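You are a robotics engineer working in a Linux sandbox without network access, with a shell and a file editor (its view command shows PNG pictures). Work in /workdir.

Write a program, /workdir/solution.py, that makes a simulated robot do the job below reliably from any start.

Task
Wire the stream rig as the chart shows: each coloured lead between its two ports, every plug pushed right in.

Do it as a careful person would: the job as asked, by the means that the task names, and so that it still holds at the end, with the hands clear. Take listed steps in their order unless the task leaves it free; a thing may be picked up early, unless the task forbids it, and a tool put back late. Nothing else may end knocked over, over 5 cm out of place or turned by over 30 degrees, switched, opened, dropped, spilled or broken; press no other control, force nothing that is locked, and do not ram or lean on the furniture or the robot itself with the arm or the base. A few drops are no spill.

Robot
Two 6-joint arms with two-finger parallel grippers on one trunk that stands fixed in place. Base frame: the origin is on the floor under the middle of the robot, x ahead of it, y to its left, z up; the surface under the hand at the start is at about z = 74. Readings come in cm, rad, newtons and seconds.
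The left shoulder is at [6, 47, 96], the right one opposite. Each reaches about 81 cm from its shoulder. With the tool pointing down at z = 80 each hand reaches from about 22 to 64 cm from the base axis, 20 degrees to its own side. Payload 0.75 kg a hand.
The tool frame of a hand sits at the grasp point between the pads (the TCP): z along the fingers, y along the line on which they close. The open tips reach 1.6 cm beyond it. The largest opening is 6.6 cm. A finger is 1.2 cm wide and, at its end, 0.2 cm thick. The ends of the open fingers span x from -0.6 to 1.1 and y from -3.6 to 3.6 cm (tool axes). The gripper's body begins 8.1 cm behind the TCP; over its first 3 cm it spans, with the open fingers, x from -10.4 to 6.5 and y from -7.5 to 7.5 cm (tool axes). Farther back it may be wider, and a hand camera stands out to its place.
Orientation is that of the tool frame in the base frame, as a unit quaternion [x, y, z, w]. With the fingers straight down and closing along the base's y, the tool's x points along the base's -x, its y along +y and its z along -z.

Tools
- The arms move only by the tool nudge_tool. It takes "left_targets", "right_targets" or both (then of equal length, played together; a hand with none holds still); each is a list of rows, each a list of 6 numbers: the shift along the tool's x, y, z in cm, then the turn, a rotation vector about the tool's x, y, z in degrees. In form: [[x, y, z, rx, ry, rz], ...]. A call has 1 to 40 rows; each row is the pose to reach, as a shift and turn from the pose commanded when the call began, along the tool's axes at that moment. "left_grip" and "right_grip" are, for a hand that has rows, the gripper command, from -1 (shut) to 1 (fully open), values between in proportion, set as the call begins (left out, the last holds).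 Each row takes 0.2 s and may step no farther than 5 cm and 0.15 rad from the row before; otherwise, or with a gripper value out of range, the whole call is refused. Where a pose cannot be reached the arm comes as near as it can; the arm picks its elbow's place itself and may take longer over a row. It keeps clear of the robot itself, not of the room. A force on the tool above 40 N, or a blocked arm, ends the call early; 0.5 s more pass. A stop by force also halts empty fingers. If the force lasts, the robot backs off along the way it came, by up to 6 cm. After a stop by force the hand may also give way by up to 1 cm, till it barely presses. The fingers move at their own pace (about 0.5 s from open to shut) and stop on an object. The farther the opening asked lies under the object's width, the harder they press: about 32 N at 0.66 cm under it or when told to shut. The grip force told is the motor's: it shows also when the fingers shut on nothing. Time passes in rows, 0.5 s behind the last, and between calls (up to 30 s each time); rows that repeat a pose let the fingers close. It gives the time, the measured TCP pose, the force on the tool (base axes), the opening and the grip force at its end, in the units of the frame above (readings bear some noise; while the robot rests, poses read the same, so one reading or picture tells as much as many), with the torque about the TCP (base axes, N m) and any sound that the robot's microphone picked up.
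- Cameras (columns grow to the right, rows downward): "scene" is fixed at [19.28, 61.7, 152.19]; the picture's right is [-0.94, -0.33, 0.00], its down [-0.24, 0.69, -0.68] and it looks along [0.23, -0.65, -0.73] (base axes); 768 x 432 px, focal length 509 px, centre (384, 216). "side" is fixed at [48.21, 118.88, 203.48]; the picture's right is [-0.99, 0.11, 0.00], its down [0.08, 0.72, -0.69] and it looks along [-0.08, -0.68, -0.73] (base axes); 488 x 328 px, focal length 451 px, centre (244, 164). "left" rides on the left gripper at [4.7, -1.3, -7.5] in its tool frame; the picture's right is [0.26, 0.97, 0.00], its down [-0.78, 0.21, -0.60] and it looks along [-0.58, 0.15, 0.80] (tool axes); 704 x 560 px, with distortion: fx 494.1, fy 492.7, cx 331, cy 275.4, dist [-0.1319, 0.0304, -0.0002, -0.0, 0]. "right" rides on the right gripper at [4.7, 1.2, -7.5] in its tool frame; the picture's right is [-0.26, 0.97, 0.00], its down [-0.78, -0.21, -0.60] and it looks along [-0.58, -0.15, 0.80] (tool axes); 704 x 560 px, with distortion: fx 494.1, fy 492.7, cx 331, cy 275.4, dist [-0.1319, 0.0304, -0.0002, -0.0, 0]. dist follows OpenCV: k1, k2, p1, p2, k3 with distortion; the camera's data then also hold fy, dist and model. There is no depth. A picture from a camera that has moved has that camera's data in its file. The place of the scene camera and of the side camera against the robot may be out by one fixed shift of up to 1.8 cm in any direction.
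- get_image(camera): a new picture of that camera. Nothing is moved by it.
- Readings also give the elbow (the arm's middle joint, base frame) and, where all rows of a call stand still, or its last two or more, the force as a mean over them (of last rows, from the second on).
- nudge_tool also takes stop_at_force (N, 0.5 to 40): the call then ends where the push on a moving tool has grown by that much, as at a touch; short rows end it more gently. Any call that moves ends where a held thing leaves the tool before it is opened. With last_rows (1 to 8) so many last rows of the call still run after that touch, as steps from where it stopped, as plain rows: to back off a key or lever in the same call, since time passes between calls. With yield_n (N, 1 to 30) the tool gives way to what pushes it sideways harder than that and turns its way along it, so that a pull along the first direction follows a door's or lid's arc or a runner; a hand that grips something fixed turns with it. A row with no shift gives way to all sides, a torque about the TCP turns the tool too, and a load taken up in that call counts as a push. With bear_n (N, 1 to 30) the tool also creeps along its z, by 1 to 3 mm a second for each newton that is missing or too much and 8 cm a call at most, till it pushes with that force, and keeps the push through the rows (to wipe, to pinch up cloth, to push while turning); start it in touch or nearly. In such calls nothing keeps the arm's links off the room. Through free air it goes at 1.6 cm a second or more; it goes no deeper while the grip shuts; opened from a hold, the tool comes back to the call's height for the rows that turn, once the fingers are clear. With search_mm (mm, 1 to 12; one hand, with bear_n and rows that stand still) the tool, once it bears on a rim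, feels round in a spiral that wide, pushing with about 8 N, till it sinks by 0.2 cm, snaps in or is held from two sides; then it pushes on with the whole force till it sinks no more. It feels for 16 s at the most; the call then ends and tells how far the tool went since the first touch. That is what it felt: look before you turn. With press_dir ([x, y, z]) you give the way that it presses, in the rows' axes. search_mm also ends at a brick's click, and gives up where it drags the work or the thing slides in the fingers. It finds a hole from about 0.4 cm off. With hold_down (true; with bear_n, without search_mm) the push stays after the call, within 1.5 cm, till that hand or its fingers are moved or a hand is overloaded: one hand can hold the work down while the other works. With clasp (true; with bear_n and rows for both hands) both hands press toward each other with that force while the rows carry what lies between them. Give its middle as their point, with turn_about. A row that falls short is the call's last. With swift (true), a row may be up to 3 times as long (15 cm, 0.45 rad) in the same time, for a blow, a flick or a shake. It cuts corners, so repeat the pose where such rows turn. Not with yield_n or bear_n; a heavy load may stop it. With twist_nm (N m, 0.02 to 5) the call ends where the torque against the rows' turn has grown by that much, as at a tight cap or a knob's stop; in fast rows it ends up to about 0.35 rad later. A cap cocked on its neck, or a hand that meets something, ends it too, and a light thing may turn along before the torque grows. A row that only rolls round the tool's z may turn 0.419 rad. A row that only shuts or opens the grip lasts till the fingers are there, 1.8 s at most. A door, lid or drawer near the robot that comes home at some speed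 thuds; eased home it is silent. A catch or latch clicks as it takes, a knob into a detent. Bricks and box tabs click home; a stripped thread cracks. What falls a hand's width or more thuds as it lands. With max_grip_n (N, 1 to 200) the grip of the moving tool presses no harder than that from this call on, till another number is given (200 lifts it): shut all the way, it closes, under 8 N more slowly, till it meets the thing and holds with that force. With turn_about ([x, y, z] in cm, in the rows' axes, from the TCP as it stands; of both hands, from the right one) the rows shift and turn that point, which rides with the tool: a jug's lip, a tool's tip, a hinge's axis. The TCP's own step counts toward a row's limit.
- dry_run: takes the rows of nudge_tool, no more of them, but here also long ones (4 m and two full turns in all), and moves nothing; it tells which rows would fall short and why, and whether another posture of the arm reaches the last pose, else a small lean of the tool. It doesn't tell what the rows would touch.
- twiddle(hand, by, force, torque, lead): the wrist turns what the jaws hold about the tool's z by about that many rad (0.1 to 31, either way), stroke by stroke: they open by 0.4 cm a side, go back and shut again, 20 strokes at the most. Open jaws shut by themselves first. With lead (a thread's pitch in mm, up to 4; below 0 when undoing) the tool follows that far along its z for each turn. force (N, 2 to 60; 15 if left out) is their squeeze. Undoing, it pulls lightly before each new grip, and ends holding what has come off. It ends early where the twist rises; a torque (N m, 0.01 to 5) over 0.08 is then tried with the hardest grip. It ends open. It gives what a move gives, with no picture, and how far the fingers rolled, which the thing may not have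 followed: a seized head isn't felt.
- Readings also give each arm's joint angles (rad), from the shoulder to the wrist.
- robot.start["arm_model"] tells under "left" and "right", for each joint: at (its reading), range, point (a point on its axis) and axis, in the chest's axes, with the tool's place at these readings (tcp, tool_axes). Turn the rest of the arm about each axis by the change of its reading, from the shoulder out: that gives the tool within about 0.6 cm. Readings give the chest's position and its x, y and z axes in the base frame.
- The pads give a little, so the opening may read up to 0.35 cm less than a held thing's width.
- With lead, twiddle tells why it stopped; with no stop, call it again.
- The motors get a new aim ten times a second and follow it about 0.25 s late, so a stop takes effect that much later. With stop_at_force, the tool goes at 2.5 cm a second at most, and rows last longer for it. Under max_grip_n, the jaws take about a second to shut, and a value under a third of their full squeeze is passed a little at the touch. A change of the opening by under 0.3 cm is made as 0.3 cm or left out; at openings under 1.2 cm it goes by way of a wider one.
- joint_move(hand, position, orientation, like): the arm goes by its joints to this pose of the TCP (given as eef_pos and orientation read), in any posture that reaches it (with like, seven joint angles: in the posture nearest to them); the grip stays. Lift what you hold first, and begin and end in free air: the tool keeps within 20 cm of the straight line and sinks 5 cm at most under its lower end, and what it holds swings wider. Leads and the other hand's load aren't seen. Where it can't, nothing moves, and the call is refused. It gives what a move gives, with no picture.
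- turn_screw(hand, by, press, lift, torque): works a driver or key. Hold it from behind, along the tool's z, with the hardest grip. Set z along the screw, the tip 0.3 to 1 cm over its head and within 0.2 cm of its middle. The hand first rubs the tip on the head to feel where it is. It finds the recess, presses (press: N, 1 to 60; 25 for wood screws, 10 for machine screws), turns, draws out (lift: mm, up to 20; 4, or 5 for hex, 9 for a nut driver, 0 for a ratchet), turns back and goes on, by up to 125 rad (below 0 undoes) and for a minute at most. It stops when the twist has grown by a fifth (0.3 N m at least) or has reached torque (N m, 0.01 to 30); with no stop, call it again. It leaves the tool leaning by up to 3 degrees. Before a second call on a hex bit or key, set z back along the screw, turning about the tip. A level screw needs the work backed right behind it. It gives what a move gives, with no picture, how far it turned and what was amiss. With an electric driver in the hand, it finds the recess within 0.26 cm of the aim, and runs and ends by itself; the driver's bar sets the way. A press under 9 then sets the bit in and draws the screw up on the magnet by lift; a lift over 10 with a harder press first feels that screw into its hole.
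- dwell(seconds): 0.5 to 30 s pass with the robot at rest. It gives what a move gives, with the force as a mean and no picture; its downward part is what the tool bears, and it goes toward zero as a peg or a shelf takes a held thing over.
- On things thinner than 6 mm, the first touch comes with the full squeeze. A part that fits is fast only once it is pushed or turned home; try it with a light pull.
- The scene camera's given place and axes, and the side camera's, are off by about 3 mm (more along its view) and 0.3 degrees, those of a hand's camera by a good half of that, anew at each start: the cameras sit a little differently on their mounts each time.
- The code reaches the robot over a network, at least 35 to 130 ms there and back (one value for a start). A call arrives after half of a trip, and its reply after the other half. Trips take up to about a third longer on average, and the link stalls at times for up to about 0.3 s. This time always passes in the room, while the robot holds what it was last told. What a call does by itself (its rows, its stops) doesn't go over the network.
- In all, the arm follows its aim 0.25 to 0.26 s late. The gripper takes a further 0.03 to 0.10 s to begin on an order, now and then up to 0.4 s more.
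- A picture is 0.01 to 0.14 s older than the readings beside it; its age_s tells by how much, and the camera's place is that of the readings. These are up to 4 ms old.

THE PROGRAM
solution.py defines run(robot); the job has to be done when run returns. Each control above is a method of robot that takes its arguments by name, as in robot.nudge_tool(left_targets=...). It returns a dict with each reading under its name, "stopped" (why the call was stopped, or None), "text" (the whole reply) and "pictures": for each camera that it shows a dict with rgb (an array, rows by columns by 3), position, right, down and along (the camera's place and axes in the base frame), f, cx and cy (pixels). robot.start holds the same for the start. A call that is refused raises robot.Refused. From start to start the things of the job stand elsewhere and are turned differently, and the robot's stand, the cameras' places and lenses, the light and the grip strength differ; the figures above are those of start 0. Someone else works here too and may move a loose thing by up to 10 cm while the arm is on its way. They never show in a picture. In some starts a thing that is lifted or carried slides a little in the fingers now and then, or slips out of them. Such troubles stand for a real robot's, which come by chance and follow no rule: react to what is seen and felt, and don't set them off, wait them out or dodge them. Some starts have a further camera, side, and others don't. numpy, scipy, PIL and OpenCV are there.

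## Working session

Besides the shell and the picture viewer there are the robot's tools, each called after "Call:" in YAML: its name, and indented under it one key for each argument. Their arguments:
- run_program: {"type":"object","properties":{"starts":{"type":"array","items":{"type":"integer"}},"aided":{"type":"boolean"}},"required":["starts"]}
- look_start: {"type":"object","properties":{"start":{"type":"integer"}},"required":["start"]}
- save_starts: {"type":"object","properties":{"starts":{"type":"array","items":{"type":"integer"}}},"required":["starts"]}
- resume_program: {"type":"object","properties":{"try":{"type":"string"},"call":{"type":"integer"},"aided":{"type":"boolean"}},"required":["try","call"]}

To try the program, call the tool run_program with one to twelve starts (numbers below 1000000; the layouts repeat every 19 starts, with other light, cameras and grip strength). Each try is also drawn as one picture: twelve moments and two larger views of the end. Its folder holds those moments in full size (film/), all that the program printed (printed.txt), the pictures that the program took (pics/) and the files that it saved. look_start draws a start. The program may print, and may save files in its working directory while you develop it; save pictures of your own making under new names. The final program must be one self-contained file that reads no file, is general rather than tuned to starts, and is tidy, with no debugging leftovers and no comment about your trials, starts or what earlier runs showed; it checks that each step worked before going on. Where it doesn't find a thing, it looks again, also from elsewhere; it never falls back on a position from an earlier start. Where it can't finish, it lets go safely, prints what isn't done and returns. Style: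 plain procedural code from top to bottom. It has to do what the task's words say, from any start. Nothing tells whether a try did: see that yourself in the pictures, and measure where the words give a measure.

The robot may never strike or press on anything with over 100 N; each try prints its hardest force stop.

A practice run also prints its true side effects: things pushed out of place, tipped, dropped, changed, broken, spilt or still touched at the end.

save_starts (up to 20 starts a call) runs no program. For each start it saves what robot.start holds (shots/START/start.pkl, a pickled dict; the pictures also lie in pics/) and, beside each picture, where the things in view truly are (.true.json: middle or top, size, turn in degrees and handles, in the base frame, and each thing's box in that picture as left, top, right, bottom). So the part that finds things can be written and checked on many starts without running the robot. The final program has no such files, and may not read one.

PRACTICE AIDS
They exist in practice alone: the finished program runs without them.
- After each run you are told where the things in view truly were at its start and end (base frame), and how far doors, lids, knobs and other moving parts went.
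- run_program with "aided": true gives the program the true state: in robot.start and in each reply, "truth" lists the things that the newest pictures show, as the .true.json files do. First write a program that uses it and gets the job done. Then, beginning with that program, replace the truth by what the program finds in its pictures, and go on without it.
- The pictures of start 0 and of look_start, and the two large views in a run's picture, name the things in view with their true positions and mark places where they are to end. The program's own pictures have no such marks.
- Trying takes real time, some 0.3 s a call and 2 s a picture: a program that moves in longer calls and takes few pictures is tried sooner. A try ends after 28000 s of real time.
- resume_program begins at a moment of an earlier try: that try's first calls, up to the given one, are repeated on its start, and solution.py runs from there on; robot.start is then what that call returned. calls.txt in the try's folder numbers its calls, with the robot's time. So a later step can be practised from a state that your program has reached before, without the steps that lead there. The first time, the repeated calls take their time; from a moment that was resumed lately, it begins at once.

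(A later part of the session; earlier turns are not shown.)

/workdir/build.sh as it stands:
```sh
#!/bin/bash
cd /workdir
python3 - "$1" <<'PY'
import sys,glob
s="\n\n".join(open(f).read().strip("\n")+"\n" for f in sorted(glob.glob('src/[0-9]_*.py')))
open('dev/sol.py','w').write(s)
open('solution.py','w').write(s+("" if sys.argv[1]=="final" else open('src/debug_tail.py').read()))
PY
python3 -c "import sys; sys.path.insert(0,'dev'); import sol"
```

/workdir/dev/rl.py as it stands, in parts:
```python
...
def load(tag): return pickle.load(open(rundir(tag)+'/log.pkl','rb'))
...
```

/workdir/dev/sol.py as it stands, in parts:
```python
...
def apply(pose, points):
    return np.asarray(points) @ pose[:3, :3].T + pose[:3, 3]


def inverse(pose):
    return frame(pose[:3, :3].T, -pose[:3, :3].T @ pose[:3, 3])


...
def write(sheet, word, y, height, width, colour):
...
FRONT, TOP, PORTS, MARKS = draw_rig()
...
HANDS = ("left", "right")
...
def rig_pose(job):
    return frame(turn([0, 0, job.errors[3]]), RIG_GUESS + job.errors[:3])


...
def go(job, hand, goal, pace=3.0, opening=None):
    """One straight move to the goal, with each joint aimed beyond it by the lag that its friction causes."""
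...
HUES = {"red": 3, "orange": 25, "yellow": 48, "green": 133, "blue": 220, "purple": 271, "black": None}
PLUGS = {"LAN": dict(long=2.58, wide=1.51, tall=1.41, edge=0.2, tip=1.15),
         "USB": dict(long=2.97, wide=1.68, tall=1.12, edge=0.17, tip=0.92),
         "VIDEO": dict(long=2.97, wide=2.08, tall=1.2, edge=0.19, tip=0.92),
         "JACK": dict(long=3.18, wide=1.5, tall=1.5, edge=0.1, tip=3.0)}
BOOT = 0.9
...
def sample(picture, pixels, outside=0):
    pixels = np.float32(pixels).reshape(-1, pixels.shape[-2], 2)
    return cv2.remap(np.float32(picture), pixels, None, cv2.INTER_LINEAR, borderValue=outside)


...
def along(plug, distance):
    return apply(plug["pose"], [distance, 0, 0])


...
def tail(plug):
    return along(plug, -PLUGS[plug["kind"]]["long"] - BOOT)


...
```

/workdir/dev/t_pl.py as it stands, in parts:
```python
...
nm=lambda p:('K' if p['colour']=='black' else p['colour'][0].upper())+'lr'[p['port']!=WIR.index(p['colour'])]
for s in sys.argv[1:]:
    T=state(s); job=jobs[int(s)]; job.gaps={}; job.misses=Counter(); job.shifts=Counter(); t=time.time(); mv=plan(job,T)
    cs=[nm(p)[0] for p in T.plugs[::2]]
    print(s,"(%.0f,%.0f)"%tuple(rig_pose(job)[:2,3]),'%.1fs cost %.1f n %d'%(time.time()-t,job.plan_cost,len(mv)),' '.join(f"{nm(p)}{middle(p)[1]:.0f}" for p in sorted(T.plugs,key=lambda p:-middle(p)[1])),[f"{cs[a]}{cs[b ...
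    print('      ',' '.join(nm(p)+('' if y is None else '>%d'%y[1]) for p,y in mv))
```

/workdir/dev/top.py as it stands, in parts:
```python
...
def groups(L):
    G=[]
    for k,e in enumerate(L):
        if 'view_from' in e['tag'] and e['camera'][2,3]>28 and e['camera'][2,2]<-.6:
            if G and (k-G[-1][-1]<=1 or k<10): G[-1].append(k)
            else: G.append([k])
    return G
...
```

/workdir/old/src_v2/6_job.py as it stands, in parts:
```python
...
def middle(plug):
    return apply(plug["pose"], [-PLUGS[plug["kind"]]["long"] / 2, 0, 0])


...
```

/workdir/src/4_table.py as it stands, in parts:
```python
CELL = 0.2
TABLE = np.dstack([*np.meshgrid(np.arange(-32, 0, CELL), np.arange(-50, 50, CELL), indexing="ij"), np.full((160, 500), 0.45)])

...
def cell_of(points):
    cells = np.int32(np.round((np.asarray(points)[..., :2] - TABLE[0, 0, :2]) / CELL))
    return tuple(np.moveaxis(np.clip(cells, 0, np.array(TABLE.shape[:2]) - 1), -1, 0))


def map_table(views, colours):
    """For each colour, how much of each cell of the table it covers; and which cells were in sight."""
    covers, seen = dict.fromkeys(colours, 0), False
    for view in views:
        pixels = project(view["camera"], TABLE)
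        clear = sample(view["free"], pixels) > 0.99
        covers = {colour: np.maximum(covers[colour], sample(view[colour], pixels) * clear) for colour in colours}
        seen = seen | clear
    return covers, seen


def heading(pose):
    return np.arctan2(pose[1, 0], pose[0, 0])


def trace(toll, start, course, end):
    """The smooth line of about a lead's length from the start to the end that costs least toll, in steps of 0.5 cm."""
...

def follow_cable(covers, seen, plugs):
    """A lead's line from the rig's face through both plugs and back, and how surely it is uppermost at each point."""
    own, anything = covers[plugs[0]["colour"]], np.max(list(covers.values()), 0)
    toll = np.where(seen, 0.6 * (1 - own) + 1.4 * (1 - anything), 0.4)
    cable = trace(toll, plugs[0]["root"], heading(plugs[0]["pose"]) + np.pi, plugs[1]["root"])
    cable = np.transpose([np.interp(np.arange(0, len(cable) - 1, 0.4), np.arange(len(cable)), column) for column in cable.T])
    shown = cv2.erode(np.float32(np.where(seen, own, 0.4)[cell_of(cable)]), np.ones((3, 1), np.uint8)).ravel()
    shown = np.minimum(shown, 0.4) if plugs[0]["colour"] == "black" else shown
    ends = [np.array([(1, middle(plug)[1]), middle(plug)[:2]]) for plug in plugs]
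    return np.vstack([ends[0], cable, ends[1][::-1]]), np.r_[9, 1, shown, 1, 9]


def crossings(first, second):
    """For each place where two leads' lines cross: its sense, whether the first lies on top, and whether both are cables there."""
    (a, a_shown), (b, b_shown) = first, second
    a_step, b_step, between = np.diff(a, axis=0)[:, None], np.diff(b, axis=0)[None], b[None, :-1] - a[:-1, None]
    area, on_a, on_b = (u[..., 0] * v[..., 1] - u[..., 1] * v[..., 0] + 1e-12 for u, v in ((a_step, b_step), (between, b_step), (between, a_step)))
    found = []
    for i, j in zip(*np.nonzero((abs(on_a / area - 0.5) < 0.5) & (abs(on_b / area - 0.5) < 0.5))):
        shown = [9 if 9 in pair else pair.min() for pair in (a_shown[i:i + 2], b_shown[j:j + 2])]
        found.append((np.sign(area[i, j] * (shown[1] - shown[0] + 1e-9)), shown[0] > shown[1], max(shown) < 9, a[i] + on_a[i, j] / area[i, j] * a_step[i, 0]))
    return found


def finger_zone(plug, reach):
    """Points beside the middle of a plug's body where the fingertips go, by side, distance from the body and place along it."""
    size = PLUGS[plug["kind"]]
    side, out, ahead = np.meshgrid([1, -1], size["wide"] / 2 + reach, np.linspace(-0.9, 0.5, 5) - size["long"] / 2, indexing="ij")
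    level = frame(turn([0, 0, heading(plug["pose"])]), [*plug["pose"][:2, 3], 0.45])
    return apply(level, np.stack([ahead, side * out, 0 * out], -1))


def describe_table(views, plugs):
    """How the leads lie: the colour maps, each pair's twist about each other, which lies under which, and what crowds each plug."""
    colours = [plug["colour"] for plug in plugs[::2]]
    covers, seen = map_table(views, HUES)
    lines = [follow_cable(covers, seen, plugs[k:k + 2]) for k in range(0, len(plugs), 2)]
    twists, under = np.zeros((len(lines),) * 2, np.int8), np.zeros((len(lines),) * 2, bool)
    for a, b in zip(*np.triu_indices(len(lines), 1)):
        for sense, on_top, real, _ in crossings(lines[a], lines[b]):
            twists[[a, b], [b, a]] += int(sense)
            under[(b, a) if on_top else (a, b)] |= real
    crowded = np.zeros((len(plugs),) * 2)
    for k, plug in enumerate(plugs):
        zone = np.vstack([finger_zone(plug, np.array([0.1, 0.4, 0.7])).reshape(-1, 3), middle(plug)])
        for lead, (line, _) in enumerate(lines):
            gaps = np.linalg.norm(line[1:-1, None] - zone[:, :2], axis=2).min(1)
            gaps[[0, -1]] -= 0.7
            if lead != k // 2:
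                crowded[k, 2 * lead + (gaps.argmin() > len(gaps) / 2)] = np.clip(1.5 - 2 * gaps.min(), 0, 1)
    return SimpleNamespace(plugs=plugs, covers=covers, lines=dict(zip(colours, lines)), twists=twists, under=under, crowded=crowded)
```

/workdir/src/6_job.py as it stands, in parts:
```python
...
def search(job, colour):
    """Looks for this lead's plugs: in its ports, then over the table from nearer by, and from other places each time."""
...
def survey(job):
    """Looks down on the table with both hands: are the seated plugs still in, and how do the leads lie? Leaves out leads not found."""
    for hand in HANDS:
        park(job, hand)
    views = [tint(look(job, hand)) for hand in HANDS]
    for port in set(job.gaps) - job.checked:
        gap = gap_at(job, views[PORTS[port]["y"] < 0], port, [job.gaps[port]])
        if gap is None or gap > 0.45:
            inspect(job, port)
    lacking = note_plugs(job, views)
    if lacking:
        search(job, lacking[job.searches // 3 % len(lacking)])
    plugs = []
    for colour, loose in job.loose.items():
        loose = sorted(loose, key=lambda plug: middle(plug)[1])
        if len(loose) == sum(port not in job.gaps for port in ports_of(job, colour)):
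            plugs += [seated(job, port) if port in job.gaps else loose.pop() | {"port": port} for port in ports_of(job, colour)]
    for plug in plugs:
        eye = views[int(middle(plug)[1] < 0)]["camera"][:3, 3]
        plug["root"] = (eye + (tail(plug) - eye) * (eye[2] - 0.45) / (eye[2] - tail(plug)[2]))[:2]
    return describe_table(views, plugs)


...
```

View /workdir/view/a.png

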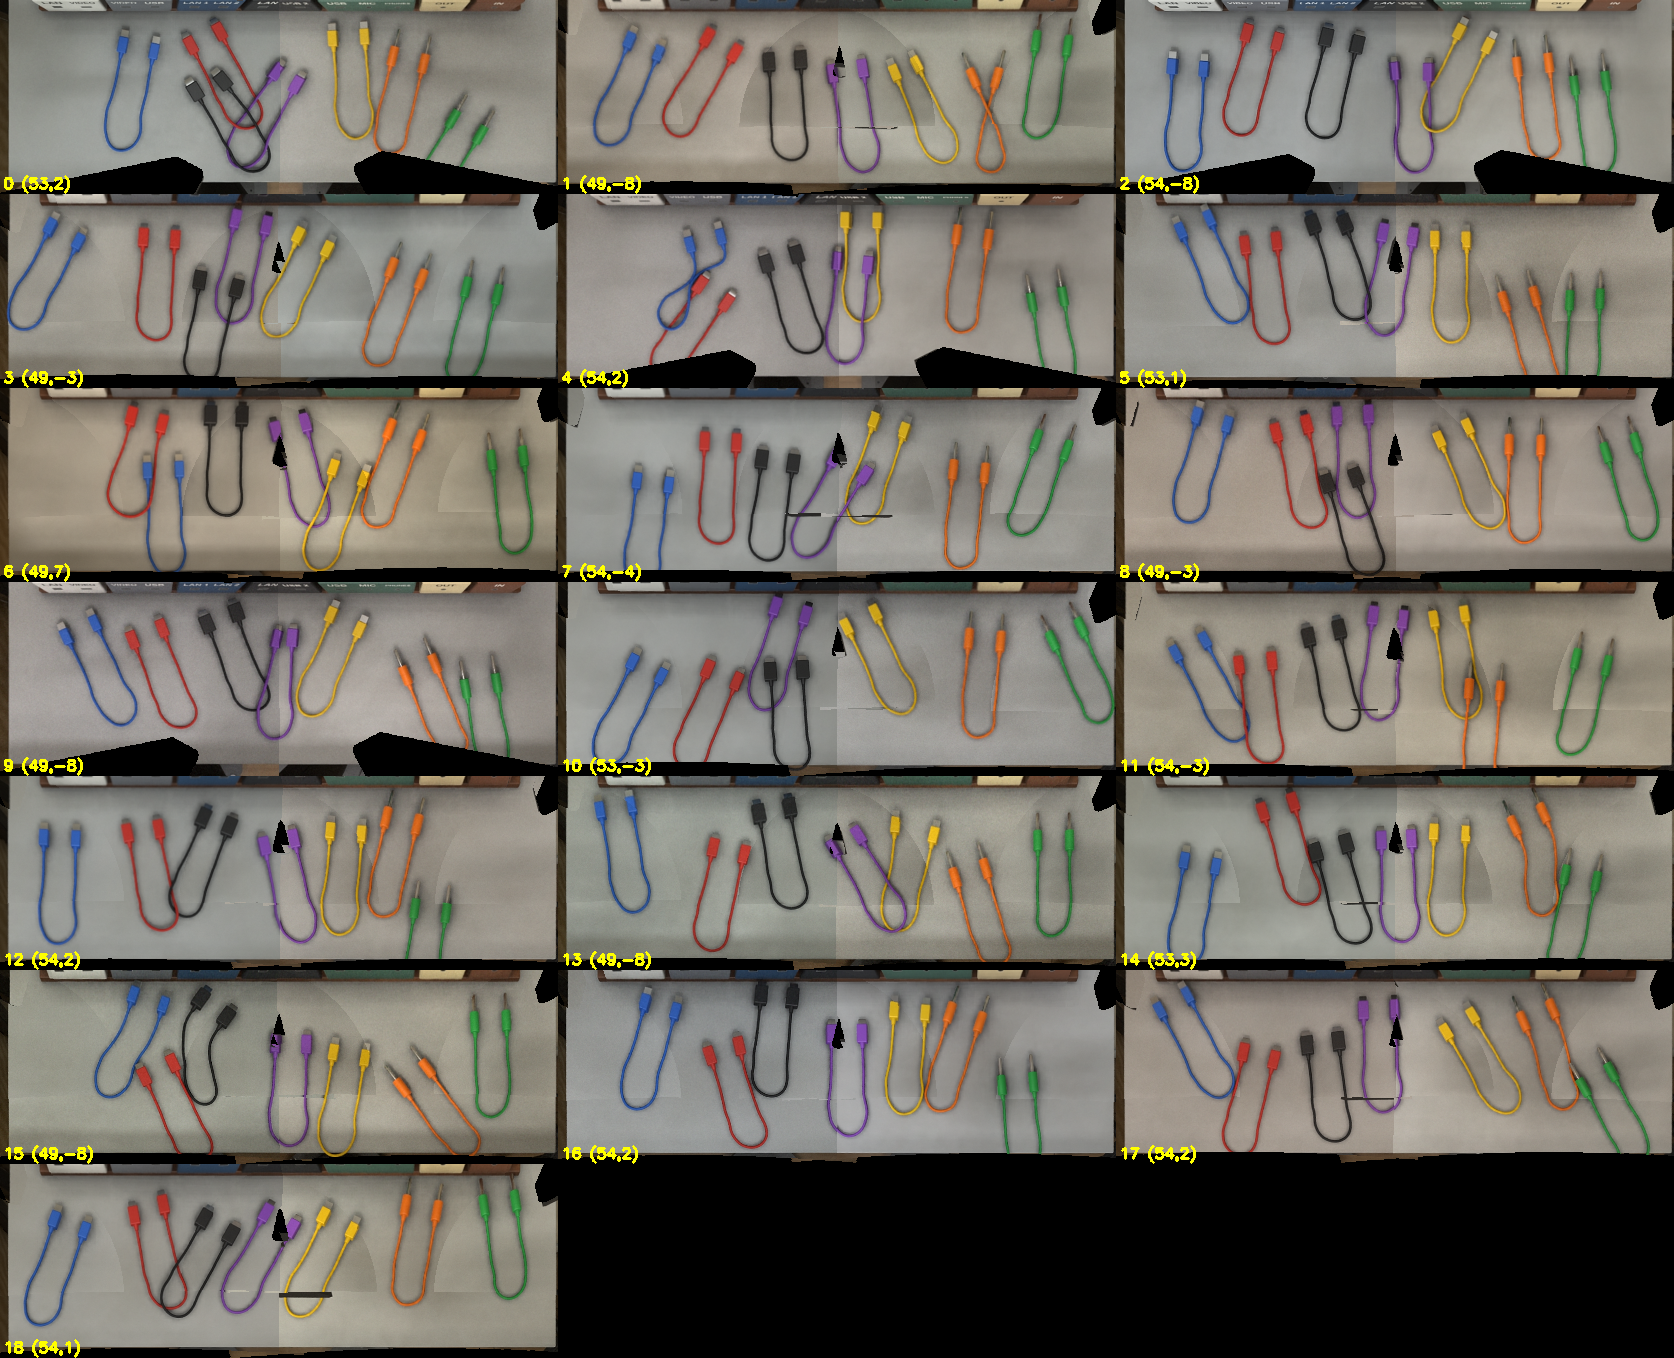

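```bash
cd /workdir/runs; for s in 0 1 2 3; do grep -B1 -E "^ +[0-9.]+ [lr] .*stopped in" 020_start$s/trace.txt | grep -v "^--" | sed -E 's/stopped in row ([0-9]+) \((left|right) hand\): (.{22}).*(\| tip.*)?/STOP\1 \3/; s/ +/ /g' | cut -c1-150; echo; done; cd ..; python3 - <<'EOF'
import json,glob
for s in range(19):
    f=glob.glob(f'shots/{s}/**/*.true.json',recursive=True)
    odd=set()
    for g in f:
        d=json.load(open(g)); d=d if isinstance(d,list) else d.get('things',d)
        for t in d:
            if 'plug' in str(t.get('name')) and not -130<t.get('turn',t.get('turned',-90))<-50: odd.add((t['name'],t.get('turn',t.get('turned'))))
    if odd or not f: print(s,len(f),odd)
EOF
```

```text
 252.1 r take_hold/settle/go [ -3.47 -14.51 5.01] [38. 0. 28.] F [-6. 4. 32.] w 0.0 
 253.6 r take_hold/settle/go [ -3.49 -14.33 5.21] [39. -0. 28.] F [2. 2. 2.] w 0.0 STOP2 the force on the tool 
 269.9 r move_plug/take_hold/go [ -3.67 -16.09 6.86] [37. -0. 25.] F [-6. -4. 1.] w 0.0 
 271.4 r take_hold/settle/go [ -3.6 -15.85 5.99] [38. -0. 26.] F [-5. -4. 5.] w 0.2 STOP4 the force on the tool 
 314.4 r take_hold/settle/go [ -5.03 -12.62 3.22] [43. 0. 20.] F [-12. -2. 24.] w 2.41 
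 315.6 r take_hold/settle/go [ -5.11 -12.16 3.3 ] [42. 0. 21.] F [-0. 0. 5.] w 2.49 STOP2 the force on the tool 
 624.8 l move_plug/take_hold/grip [-6.23 35.93 2.89] [34. 1. 17.] F [-1. -1. 4.] w 2.63 
 626.5 l take_hold/settle/go [-6.14 35.94 2.86] [34. 1. 18.] F [-1. 1. 5.] w 2.63 STOP2 the force on the tool 
 755.1 l take_hold/settle/go [-6.9 33.6 2.75] [5. 0. 9.] F [-9. 1. 24.] w 3.14 
 756.1 l take_hold/settle/go [-6.73 33.56 2.8 ] [ 5. -0. 9.] F [-2. 1. 7.] w 3.11 STOP1 the force on the tool 

 126.0 r plug_in/shove/press [ -1.38 -19.54 5.02] [ 0. -0. 1.] F [-33. -5. 7.] w 1.35 | tip [ 2.89 0.09 -0.12] [ 0.1 0.7 -0.2]
 127.4 r plug_in/shove/press [ -1.44 -19.57 5.06] [ 0. -0. 1.] F [-3. -2. 8.] w 1.35 STOP3 the force on the tool 
 580.3 r plug_in/shove/press [-2.1 10.06 5.13] [-0. -0. 35.] F [-27. -14. 4.] w 1.38 | tip [ 0.77 0.08 -0.11] [-0.2 0.1 -0.2]
 582.2 r plug_in/shove/press [-1.7 9.97 5.18] [ 0. -0. 36.] F [-3. -6. 2.] w 1.38 STOP7 the arm was blocked; t
 650.7 r move_plug/take_hold/grip [-9.63 -4.39 1.94] [ 9. -0. 15.] F [-1. -0. 4.] w 1.59 
 653.0 r move_plug/go [-9.61 -4.49 10.91] [ 9. -0. 15.] F [-1. -1. -1.] w 0.0 STOP6 the held thing left th

 751.9 r plug_in/shove/press [-1.89 4.18 4.92] [-0. -0. 34.] F [-31. -12. 2.] w 1.39 | tip [ 1.1 0.1 -0.04] [-0.1 -0.1 -0. ]
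 753.5 r plug_in/shove/press [-1.48 3.98 4.91] [ 1. -0. 35.] F [-4. -5. 2.] w 1.39 STOP5 the arm was blocked; t
 818.3 r move_plug/take_hold/grip [-3.85 -6.96 3.28] [-35. -3. 33.] F [-9. -4. 8.] w 1.85 
 819.5 r take_hold/settle/go [-3.88 -6.81 3.3 ] [-36. -2. 33.] F [-9. -8. 9.] w 1.95 STOP2 the force on the tool 
 839.9 r move_plug/take_hold/grip [-4.45 -5.54 3.3 ] [-35. -2. 31.] F [-9. -5. 6.] w 2.34 heard: pop
 841.1 r take_hold/settle/go [-4.24 -4.54 2.6 ] [-34. 1. 31.] F [ 5. 5. -3.] w 2.05 STOP2 the force on the tool 

 267.7 l move_plug/take_hold/grip [-5.69 -3.29 1.87] [-24. -0. 36.] F [ 4. -7. 4.] w 1.41 
 270.0 l move_plug/go [-5.24 -2.77 10.57] [-23. 0. 36.] F [-2. 5. 0.] w 0.0 STOP6 the held thing left th
 take right 40 [0.7 0.7] 0.2
 466.2 r take_hold/settle/go [-5.12 6.01 4.92] [34. 0. 37.] F [-2. -1. 5.] w 3.14 STOP3 the force on the tool 
 918.3 l move_plug/take_hold/go [-3.03 31.78 6.73] [-1. 0. 10.] F [-5. 2. 2.] w 0.0 
 919.8 l take_hold/settle/go [-3.13 31.23 4.7 ] [-2. -0. 10.] F [-2. 0. 1.] w 0.02 STOP4 the force on the tool 
```

```bash
cd /workdir; cp src/5_plan.py old/5_plan_v2.py; cp src/4_table.py old/4_table_v2.py; cp src/6_job.py old/6_job_v3.py
cat > src/5_plan.py <<'EOF'
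LAID_X, LAID_SPAN, DRAG_SPAN = -11.0, 7.0, 16.5
PLACES = np.arange(-39, 39.1, 1.5)
BEAM = 200


def reach_costs(job, x, y, yaw=0.0, leans=((5.5, 0), (9.5, 0.05), (14, 0.3)), rise=0):
    """A rough cost for holding something at these places, for each hand and lean (the last axis)."""
    costs = []
    for hand in HANDS:
        shoulder = apply(inverse(rig_pose(job)), job.arms[hand]["points"][1])
        for back, awkward in leans:
            stretch = np.hypot(np.hypot(x - back * np.cos(yaw) - shoulder[0], y - back * np.sin(yaw) - shoulder[1]), rise)
            costs.append(awkward + np.where(stretch < 59, np.maximum(0, stretch - 55) ** 2 / 12, 12))
    return np.stack(costs, -1)


def hemmed(state, rig, x, y):
    """How badly the seated plugs and the cables that hang from them hem in a plug that lies at this place, for each state."""
    near = np.clip((x + 8) / 3, 0, 1)[:, None]
    return ((1.5 + 4.5 * near) * np.clip(1 - abs(y[:, None] - rig.homes) / (2.8 + 2.7 * near), 0, 1) * state["seated"]).sum(1)


def overlap(first, second):
    return np.maximum(0, np.minimum(first[..., 1], second[..., 1]) - np.maximum(first[..., 0], second[..., 0]))


def unfinished(state):
    return ~(state["seated"][:, ::2] & state["seated"][:, 1::2])


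def pulling(span, outward):
    """The cost of seating a lead's first plug, by how far it then is from its mate and how far it moves away from it."""
    return 0.14 * np.maximum(0, span - DRAG_SPAN) + 0.3 * (span > DRAG_SPAN) + 0.8 * np.clip(-outward - 1, 0, 10)


def outlook(state, rig):
    """A rough cost of what lies ahead: leads that are out of place, that cover others or that lie where others are to go."""
    y, extent, waiting = state["y"], state["extent"], ~(state["seated"][:, ::2] | state["seated"][:, 1::2])
    pulls = pulling((rig.homes - y[:, np.arange(len(rig.homes)) ^ 1]) * rig.ends, (rig.homes - y) * rig.ends)
    pairs = waiting[..., None] & waiting[:, None] & ~np.eye(waiting.shape[1], dtype=bool)
    in_way = np.minimum(overlap(extent[:, :, None], rig.beds) / 3, 1) * pairs
    return ((np.minimum(np.minimum(pulls[:, ::2], pulls[:, 1::2]), 1.2) * waiting).sum(1) + 0.4 * np.minimum(in_way, in_way.swapaxes(1, 2)).sum((1, 2))
            + 0.3 * in_way.max(2).sum(1) + 0.5 * (state["under"].any(2) & waiting).sum(1))


def branch(states, allowed):
    """A copy of a state for each move that is allowed in it, and the moves."""
    parent, *move = np.nonzero(allowed)
    return {key: values[parent] for key, values in states.items()}, np.arange(len(parent)), *move


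def lay(state, rig, lead, extent, move):
    """Notes a move after which this lead lies uppermost, across this stretch of the table; gives how far it overlaps each unfinished lead."""
    rows = np.arange(len(lead))
    covered = overlap(extent[:, None], state["extent"])
    covered[rows, lead] = 0
    state["extent"][rows, lead], state["moved"][rows, lead] = extent, True
    state["under"][rows, lead], state["under"][rows, :, lead] = False, covered > 1.8
    state["moves"][rows, (state["moves"][..., 0] < 0).argmax(1)] = move
    return covered * unfinished(state)


def seatings(job, rig, states):
    """All states that seating one more plug leads to."""
    state, rows, plug = branch(states, ~states["seated"])
    x, y, yaw, seated = (state[key] for key in ("x", "y", "yaw", "seated"))
    lead, mate, end, home = plug // 2, plug ^ 1, rig.ends[plug], rig.homes[plug]
    first, span, fresh = ~seated[rows, mate], (home - y[rows, mate]) * end, ~state["moved"][rows, lead]
    reach = reach_costs(job, x[rows, plug], y[rows, plug], yaw[rows, plug]) + rig.at_port[plug]
    state["cost"] += (np.minimum(reach.min(1), rig.at_port[plug].min(1) + 2) + hemmed(state, rig, x[rows, plug], y[rows, plug])
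                      + first * (pulling(span, (home - y[rows, plug]) * end) + (seated[:, ::2] ^ seated[:, 1::2]).sum(1))
                      + fresh * (rig.awkward[plug] + (rig.crowded[plug] * ~state["moved"]).sum(1))
                      + (state["under"][rows, lead] * (0.7 + 3 * unfinished(state))).sum(1))
    rest = np.clip(span, LAID_SPAN - 1, DRAG_SPAN)
    ahead = np.minimum(x[rows, mate] - 0.45 * (x[rows, plug] + 1.4), np.minimum(-3, np.sqrt(225 - (rest - 2) ** 2) - 16))
    for values, new in ((x, ahead), (y, home - end * rest), (yaw, -end * np.clip(0.075 * rest - 0.045 * ahead - 0.35, 0, 1.05))):
        values[rows, mate] = np.where(first, new, values[rows, mate])
    y[rows, plug], seated[rows, plug] = home, True
    before, after = state["extent"][rows, lead], np.sort(np.c_[home, y[rows, mate]], 1) + [-1.5, 1.5]
    swept = overlap(np.c_[np.minimum(before, after)[:, 0], np.maximum(before, after)[:, 1]][:, None], state["extent"]) * unfinished(state)
    swept[rows, lead] = 0
    covered = lay(state, rig, lead, after, np.c_[plug, np.full(len(plug), np.nan)])
    state["cost"] += (0.6 * np.minimum(covered, 4) + 0.12 * first[:, None] * np.minimum(swept, 8)).sum(1)
    return state | {"total": state["cost"] + outlook(state, rig)}


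def carryings(job, rig, states):
    """All states that carrying one whole lead to another place leads to."""
    seated = states["seated"]
    free = ~(seated[:, ::2] | seated[:, 1::2]) & (~(seated[:, ::2] ^ seated[:, 1::2]).any(1) | ~states["moved"].any(1))[:, None]
    state, rows, lead, place = branch(states, free[..., None] & np.isfinite(PLACES))
    plugs, goal, fresh = 2 * lead[:, None] + [0, 1], PLACES[place], ~state["moved"][rows, lead]
    x, y, sides = np.full(len(lead), LAID_X), state["y"][rows[:, None], plugs].mean(1), goal[:, None] + [LAID_SPAN / 2, -LAID_SPAN / 2]
    reach = reach_costs(job, x, y, leans=((14, 0),), rise=17) + rig.at_place[place]
    state["cost"] += (1 + reach.min(1) + fresh * rig.tiresome[lead] + sum(hemmed(state, rig, x, side) for side in sides.T) / 2
                      + 0.05 * np.maximum(0, abs(goal) - 35) + (state["under"][rows, lead] * (2 + 4 * unfinished(state))).sum(1))
    for key, new in (("x", LAID_X), ("y", sides), ("yaw", 0)):
        state[key][rows[:, None], plugs] = new
    covered = lay(state, rig, lead, sides[:, ::-1] + [-1.2, 1.2], np.c_[2 * lead, goal])
    state["cost"] += np.minimum(0.3 * covered, 1.2).sum(1)
    return state | {"total": state["cost"] + outlook(state, rig)}


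def best_states(groups, count):
    """The cheapest of these states, leaving out those that are nearly alike."""
    states = {key: np.concatenate([group[key] for group in groups]) for key in groups[0]}
    order = np.argsort(states["total"])
    traits = np.c_[(states["y"][:, ::2] / 4).round(), states["seated"], states["moved"]][order]
    keep = order[np.sort(np.unique((traits @ np.sin(np.arange(traits.shape[1]) + 1)).round(6), return_index=True)[1])[:count]]
    return {key: values[keep] for key, values in states.items()}


def plan(job, table):
    """The moves that wire the rig without burying or tangling a lead: (plug, None) seats a plug, (plug, y) carries its lead to y."""
    plugs = table.plugs
    homes = np.float32([PORTS[plug["port"]]["y"] for plug in plugs])
    x, y, _ = np.float32([[middle(plug) for plug in plugs]]).transpose(2, 0, 1)
    yaw = np.float32([[heading(plug["pose"]) for plug in plugs]])
    rig = SimpleNamespace(homes=homes, ends=np.resize(np.int8([1, -1]), len(plugs)), beds=homes.reshape(-1, 2)[:, ::-1] + np.float32([-1.5, 1.5]),
                          at_port=reach_costs(job, -1.4, homes), at_place=reach_costs(job, LAID_X, PLACES, leans=((14, 0),), rise=17), crowded=table.crowded,
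                          awkward=np.array([1.2 * job.misses[plug["port"]] + 2 * (abs(plug["pose"][2, 2]) < 0.5) for plug in plugs]) + 4 * (abs(yaw[0]) > 1.75),
                          tiresome=np.array([0.5 * job.carries[plug["colour"]] for plug in plugs[::2]]))
    states = {"x": x, "y": y, "yaw": yaw, "extent": np.float32([[(line[:, 1].min() - 0.6, line[:, 1].max() + 0.6) for line in table.lines.values()]]),
              "seated": np.array([[plug["port"] in job.gaps for plug in plugs]]), "moved": np.zeros((1, len(plugs) // 2), bool),
              "under": table.under[None], "cost": np.zeros(1), "moves": np.full((1, 5 * len(plugs), 2), -1, np.float32)}
    while not states["seated"].all():
        wired = [seatings(job, rig, states)]
        for _ in range(4):
            states = best_states([carryings(job, rig, states)], BEAM // 3)
            wired.append(seatings(job, rig, states))
        states = best_states(wired, BEAM)
    job.plan_cost = states["total"][0] if "total" in states else 0
    return [(plugs[int(plug)], None if np.isnan(y) else y) for plug, y in states["moves"][0] if plug >= 0]
EOF
python3 - <<'EOF'
import re
def swap(name, new):
    global s
    m=re.search(r'^def '+name+r'\(.*?(?=^def |\Z)', s, re.S|re.M)
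    s=s[:m.start()]+(new.strip('\n')+'\n\n\n' if new.strip() else '')+s[m.end():]
p='src/4_table.py'; s=open(p).read()
s=s.replace('np.arange(-32, 0, CELL), np.arange(-50, 50, CELL), indexing="ij"), np.full((160, 500), 0.45)','np.arange(-38, 0, CELL), np.arange(-50, 50, CELL), indexing="ij"), np.full((190, 500), 0.45)')
s=s.replace('''        clear = sample(view["free"], pixels) > 0.99
''','''        clear = (sample(view["free"], pixels) > 0.99) & (TABLE[..., 0] > TABLE_EDGE)
''').replace('CELL = 0.2\n','CELL, TABLE_EDGE = 0.2, -27.5\n')
swap('follow_cable','''
def follow_lead(covers, seen, plugs):
    """A lead's line from tip to tip, in steps of one cell, and how surely it is uppermost at each point."""
    own, anything = covers[plugs[0]["colour"]], np.max(list(covers.values()), 0)
    toll = np.where(seen, 0.6 * (1 - own) + 1.4 * (1 - anything), 0.4)
    cable = trace(toll, plugs[0]["root"], heading(plugs[0]["pose"]) + np.pi, plugs[1]["root"])
    cable = np.transpose([np.interp(np.arange(0, len(cable) - 1, CELL / 0.5), np.arange(len(cable)), column) for column in cable.T])
    size = PLUGS[plugs[0]["kind"]]
    stations = np.arange(size["tip"], -size["long"] - BOOT, -CELL)
    first, second = (np.array([along(plug, station) - tail(plug) for station in stations])[:, :2] + plug["root"] for plug in plugs)
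    line = np.vstack([first, cable, second[::-1]])
    bare = np.r_[stations > -0.4, np.zeros(len(cable), bool), stations[::-1] > -0.4]
    shown = cv2.erode(np.float32(np.where(seen[cell_of(line)] & ~bare, own[cell_of(line)], 0.4)), np.ones((3, 1), np.uint8)).ravel()
    return line, np.minimum(shown, 0.4) if plugs[0]["colour"] == "black" else shown
''')
swap('crossings','''
def crossings(first, second):
    """For each place where two leads' lines cross, how much better the first shows there than the second."""
    (a, a_shown), (b, b_shown) = first, second
    a_step, b_step, between = np.diff(a, axis=0)[:, None], np.diff(b, axis=0)[None], b[None, :-1] - a[:-1, None]
    area, on_a, on_b = (u[..., 0] * v[..., 1] - u[..., 1] * v[..., 0] + 1e-12 for u, v in ((a_step, b_step), (between, b_step), (between, a_step)))
    return [a_shown[i:i + 2].min() - b_shown[j:j + 2].min() for i, j in zip(*np.nonzero((abs(on_a / area - 0.5) < 0.5) & (abs(on_b / area - 0.5) < 0.5)))]
''')
swap('describe_table','''
def describe_table(views, plugs):
    """How the leads lie: the colour maps, each lead's line, which lead lies under which, and which crowds each plug."""
    covers, seen = map_table(views, HUES)
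    leads = [follow_lead(covers, seen, plugs[k:k + 2]) for k in range(0, len(plugs), 2)]
    under, crowded = np.zeros((len(leads),) * 2, bool), np.zeros((len(plugs), len(leads)))
    for a, b in zip(*np.triu_indices(len(leads), 1)):
        margins = crossings(leads[a], leads[b])
        under[(b, a) if sum(margins) > 0 else (a, b)] = bool(margins)
    for k, plug in enumerate(plugs):
        zone = np.vstack([finger_zone(plug, np.array([0.1, 0.4, 0.7])).reshape(-1, 3), middle(plug)])
        gaps = [np.linalg.norm(line[:, None] - zone[:, :2], axis=2).min(1) - 0.5 * (abs(np.arange(len(line)) - len(line) / 2) > 80) for line, _ in leads]
        crowded[k] = [np.clip(1.5 - 2 * gap.min(), 0, 1) * (lead != k // 2) for lead, gap in enumerate(gaps)]
    lines = {plug["colour"]: line for plug, (line, _) in zip(plugs[::2], leads)}
    return SimpleNamespace(plugs=plugs, covers=covers, lines=lines, under=under, crowded=crowded)
''')
open(p,'w').write(s.rstrip('\n')+'\n')
EOF
./build.sh dbg; cd dev; python3 - <<'EOF'
s=open('t_pl.py').read()
s=s.replace("job.shifts=Counter()","job.carries=Counter()").replace('''[f"{cs[a]}{cs[b]}{T.twists[a,b]}" for a,b in zip(*np.nonzero(np.triu(T.twists)))])''','''*[f"{cs[a]}<{cs[b]}" for a,b in zip(*np.nonzero(T.under))],end=' ')''')
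s=s.replace('''' '.join(f"{nm(p)}{middle(p)[1]:.0f}" for p in sorted(T.plugs,key=lambda p:-middle(p)[1]))''','''' '.join(f"{nm(p)[0]}{(middle(p)[1]+middle(q)[1])/2:.0f}" for p,q in sorted(zip(T.plugs[::2],T.plugs[1::2]),key=lambda p:-middle(p[0])[1]))''')
s=s.replace("' '.join(nm(p)+('' if y is None else '>%d'%y[1]) for p,y in mv)","' '.join(nm(p) if y is None else nm(p)[0]+'>%d'%y for p,y in mv)").replace("print('      ',","print('|',").replace("n %d'%(time.time()-t,job.plan_cost,len(mv))","'%(time.time()-t,job.plan_cost)")
open('t_pl.py','w').write(s)
EOF
seq 0 18 | RE=1 xargs -P4 -n1 python3 t_pl.py | sort -n
```

```text
0 (53,2) 1.8s cost 14.0  B23 R12 K12 P-1 Y-11 O-21 G-31 R<P K<R K<P | Y>-39 G>-10 Ol Or Gr Gl P>-4 Pr Pl R>-4 K>7 Bl Br K>25 R>6 Kl Kr Rr Rl Y>0 Y>6 Yr Yl
1 (49,-8) 1.7s cost 9.2  B32 R19 K9 P-2 Y-11 O-24 G-35 | K>34 Y>9 G>-13 Or Ol Gr Gl Pr Pl Yr Yl R>10 Rr Rl K>4 Bl Br K>28 Kr Kl
2 (54,-8) 1.9s cost 12.2  B34 R22 K9 P-3 Y-13 O-23 G-32 P<Y | K>34 Y>7 G>-13 Or Ol Gr Gl Pr Pl Yl Yr R>10 Rr Rl K>9 Bl Br K>27 Kr Kl
3 (49,-3) 1.9s cost 10.7  B35 R20 K10 P5 Y-6 O-21 G-33 K<P | O>-22 G>-13 Ol Or Y>-34 Gr Gl P>-7 K>28 R>6 B>18 Kr Kl Br Bl Rr Rl Pl Pr Y>6 Yr Yl
4 (54,2) 1.9s cost 11.9  B22 R20 K9 P-3 Y-4 O-22 G-35 R<B Y<P | K>36 G>-13 Or Ol B>7 Gr Gl R>18 Kr Kl B>31 P>-34 Y>-3 Yl Yr P>-4 Pr Pl Rl Rr Bl Br
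5 (53,1) 1.9s cost 14.3  B33 R22 K11 P-0 Y-9 O-21 G-31 K<P | R>18 Y>-39 Pr Pl O>-4 Gl Gr O>-27 Y>-3 Ol Or B>39 K>28 Yl Yr Kr Kl B>31 Rl Rr Bl Br
6 (49,7) 2.1s cost 9.5  R22 B19 K9 P-2 Y-11 O-21 G-38 B<R P<Y | K>34 Y>9 Pr Pl R>-4 Yr Yl Kr Kl Br Bl R>3 G>-6 Or Ol G>-27 Rr Rl Gl Gr
7 (54,-4) 1.8s cost 13.8  B30 R19 K10 P-2 Y-9 O-22 G-35 Y<P | B>39 K>28 Kr Kl G>-39 B>31 Ol Or P>-19 Y>1 Yl Yr P>-7 G>-27 Gl Gr R>10 Pr Pl Rr Rl Bl Br
8 (49,-3) 1.4s cost 11.8  B30 R17 K9 P7 Y-10 O-21 G-37 P<K | B>37 K>27 Y>-3 G>-13 Ol Or Gr Gl Kl Kr Y>-27 B>31 P>1 Pr Pl R>7 Rr Rl Y>7 Yr Yl Bl Br
9 (49,-8) 1.4s cost 11.1  B33 R22 K10 P-1 Y-11 O-23 G-33 K<P | Y>9 G>-13 Or Ol Gr Gl Pr Pl Y>-34 K>-25 R>12 Rr Rl Bl Br K>7 K>28 Y>7 Yl Yr Kl Kr
10 (53,-3) 1.9s cost 15.4  B31 R19 K8 P8 Y-4 O-24 G-38 K<P | Y>-1 G>-13 Or Ol Y>-34 P>-1 Gr Gl Pr Pl K>1 K>-10 Y>3 Yl Yr Rl Rr Bl Br K>4 K>28 Kr Kl
11 (54,-3) 1.9s cost 13.6  B34 R23 K12 P1 Y-9 O-15 G-32 Y<O B<R | G>-24 O>-33 K>34 Gr Gl Ol Or Y>-27 Pr Pl Y>3 Yl Yr R>10 Rr Rl K>4 Bl Br K>28 Kr Kl
12 (54,2) 1.9s cost 10.9  B36 R22 K10 P0 Y-11 O-20 G-25 K<R | Y>-34 Pr Pl R>3 K>18 Kl Kr B>18 Br Bl Rr Rl Y>0 O>-33 Gr Gl Y>6 Yr Yl Ol Or
13 (49,-8) 1.7s cost 10.6  B36 R18 K10 P-1 Y-13 O-22 G-36 Y<P | P>-1 B>37 K>28 Y>9 Pr Pl G>-4 Ol Or Yr Yl G>-27 R>10 Kl Kr B>31 Rr Rl Gl Gr Bl Br
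14 (53,3) 1.9s cost 12.8  B32 R19 K11 P-0 Y-9 O-22 G-31 | B>39 K>28 Kr Kl B>31 Y>-39 Pr Pl G>-12 Y>-3 Ol Or G>-27 Yl Yr R>10 Gl Gr Rr Rl Bl Br
15 (49,-8) 1.8s cost 9.1  B22 R20 K11 P-2 Y-12 O-22 G-35 | K>36 Y>7 G>-13 Or Ol Gr Gl Pr Pl Y>-34 R>7 B>18 Kr Kl Br Bl Rl Rr Y>7 Yl Yr
16 (54,2) 1.9s cost 13.0  B29 R19 K10 P-2 Y-12 O-21 G-30 | B>39 K>28 Kr Kl Y>-39 Pr Pl Rl Rr G>-10 Y>0 Or Ol G>-27 Gl Gr Y>10 B>31 Yr Yl Bl Br
17 (54,2) 0.8s cost 14.2  B36 R23 K12 P3 Y-11 O-24 G-33 | Y>-4 G>-13 Or Ol Y>-34 Gr Gl Pr Pl R>3 B>24 K>34 B>18 Kr Kl Br Bl Rr Rl Y>0 Y>6 Yr Yl
18 (54,1) 0.7s cost 15.1  B35 R21 K10 P0 Y-10 O-23 G-36 R<K | B>37 K>28 R>16 G>-39 Ol Or G>-27 Kl Kr B>31 Gl Gr P>-34 Y>-3 Yl Yr Rr Rl P>-7 Pl Pr Bl Br
```

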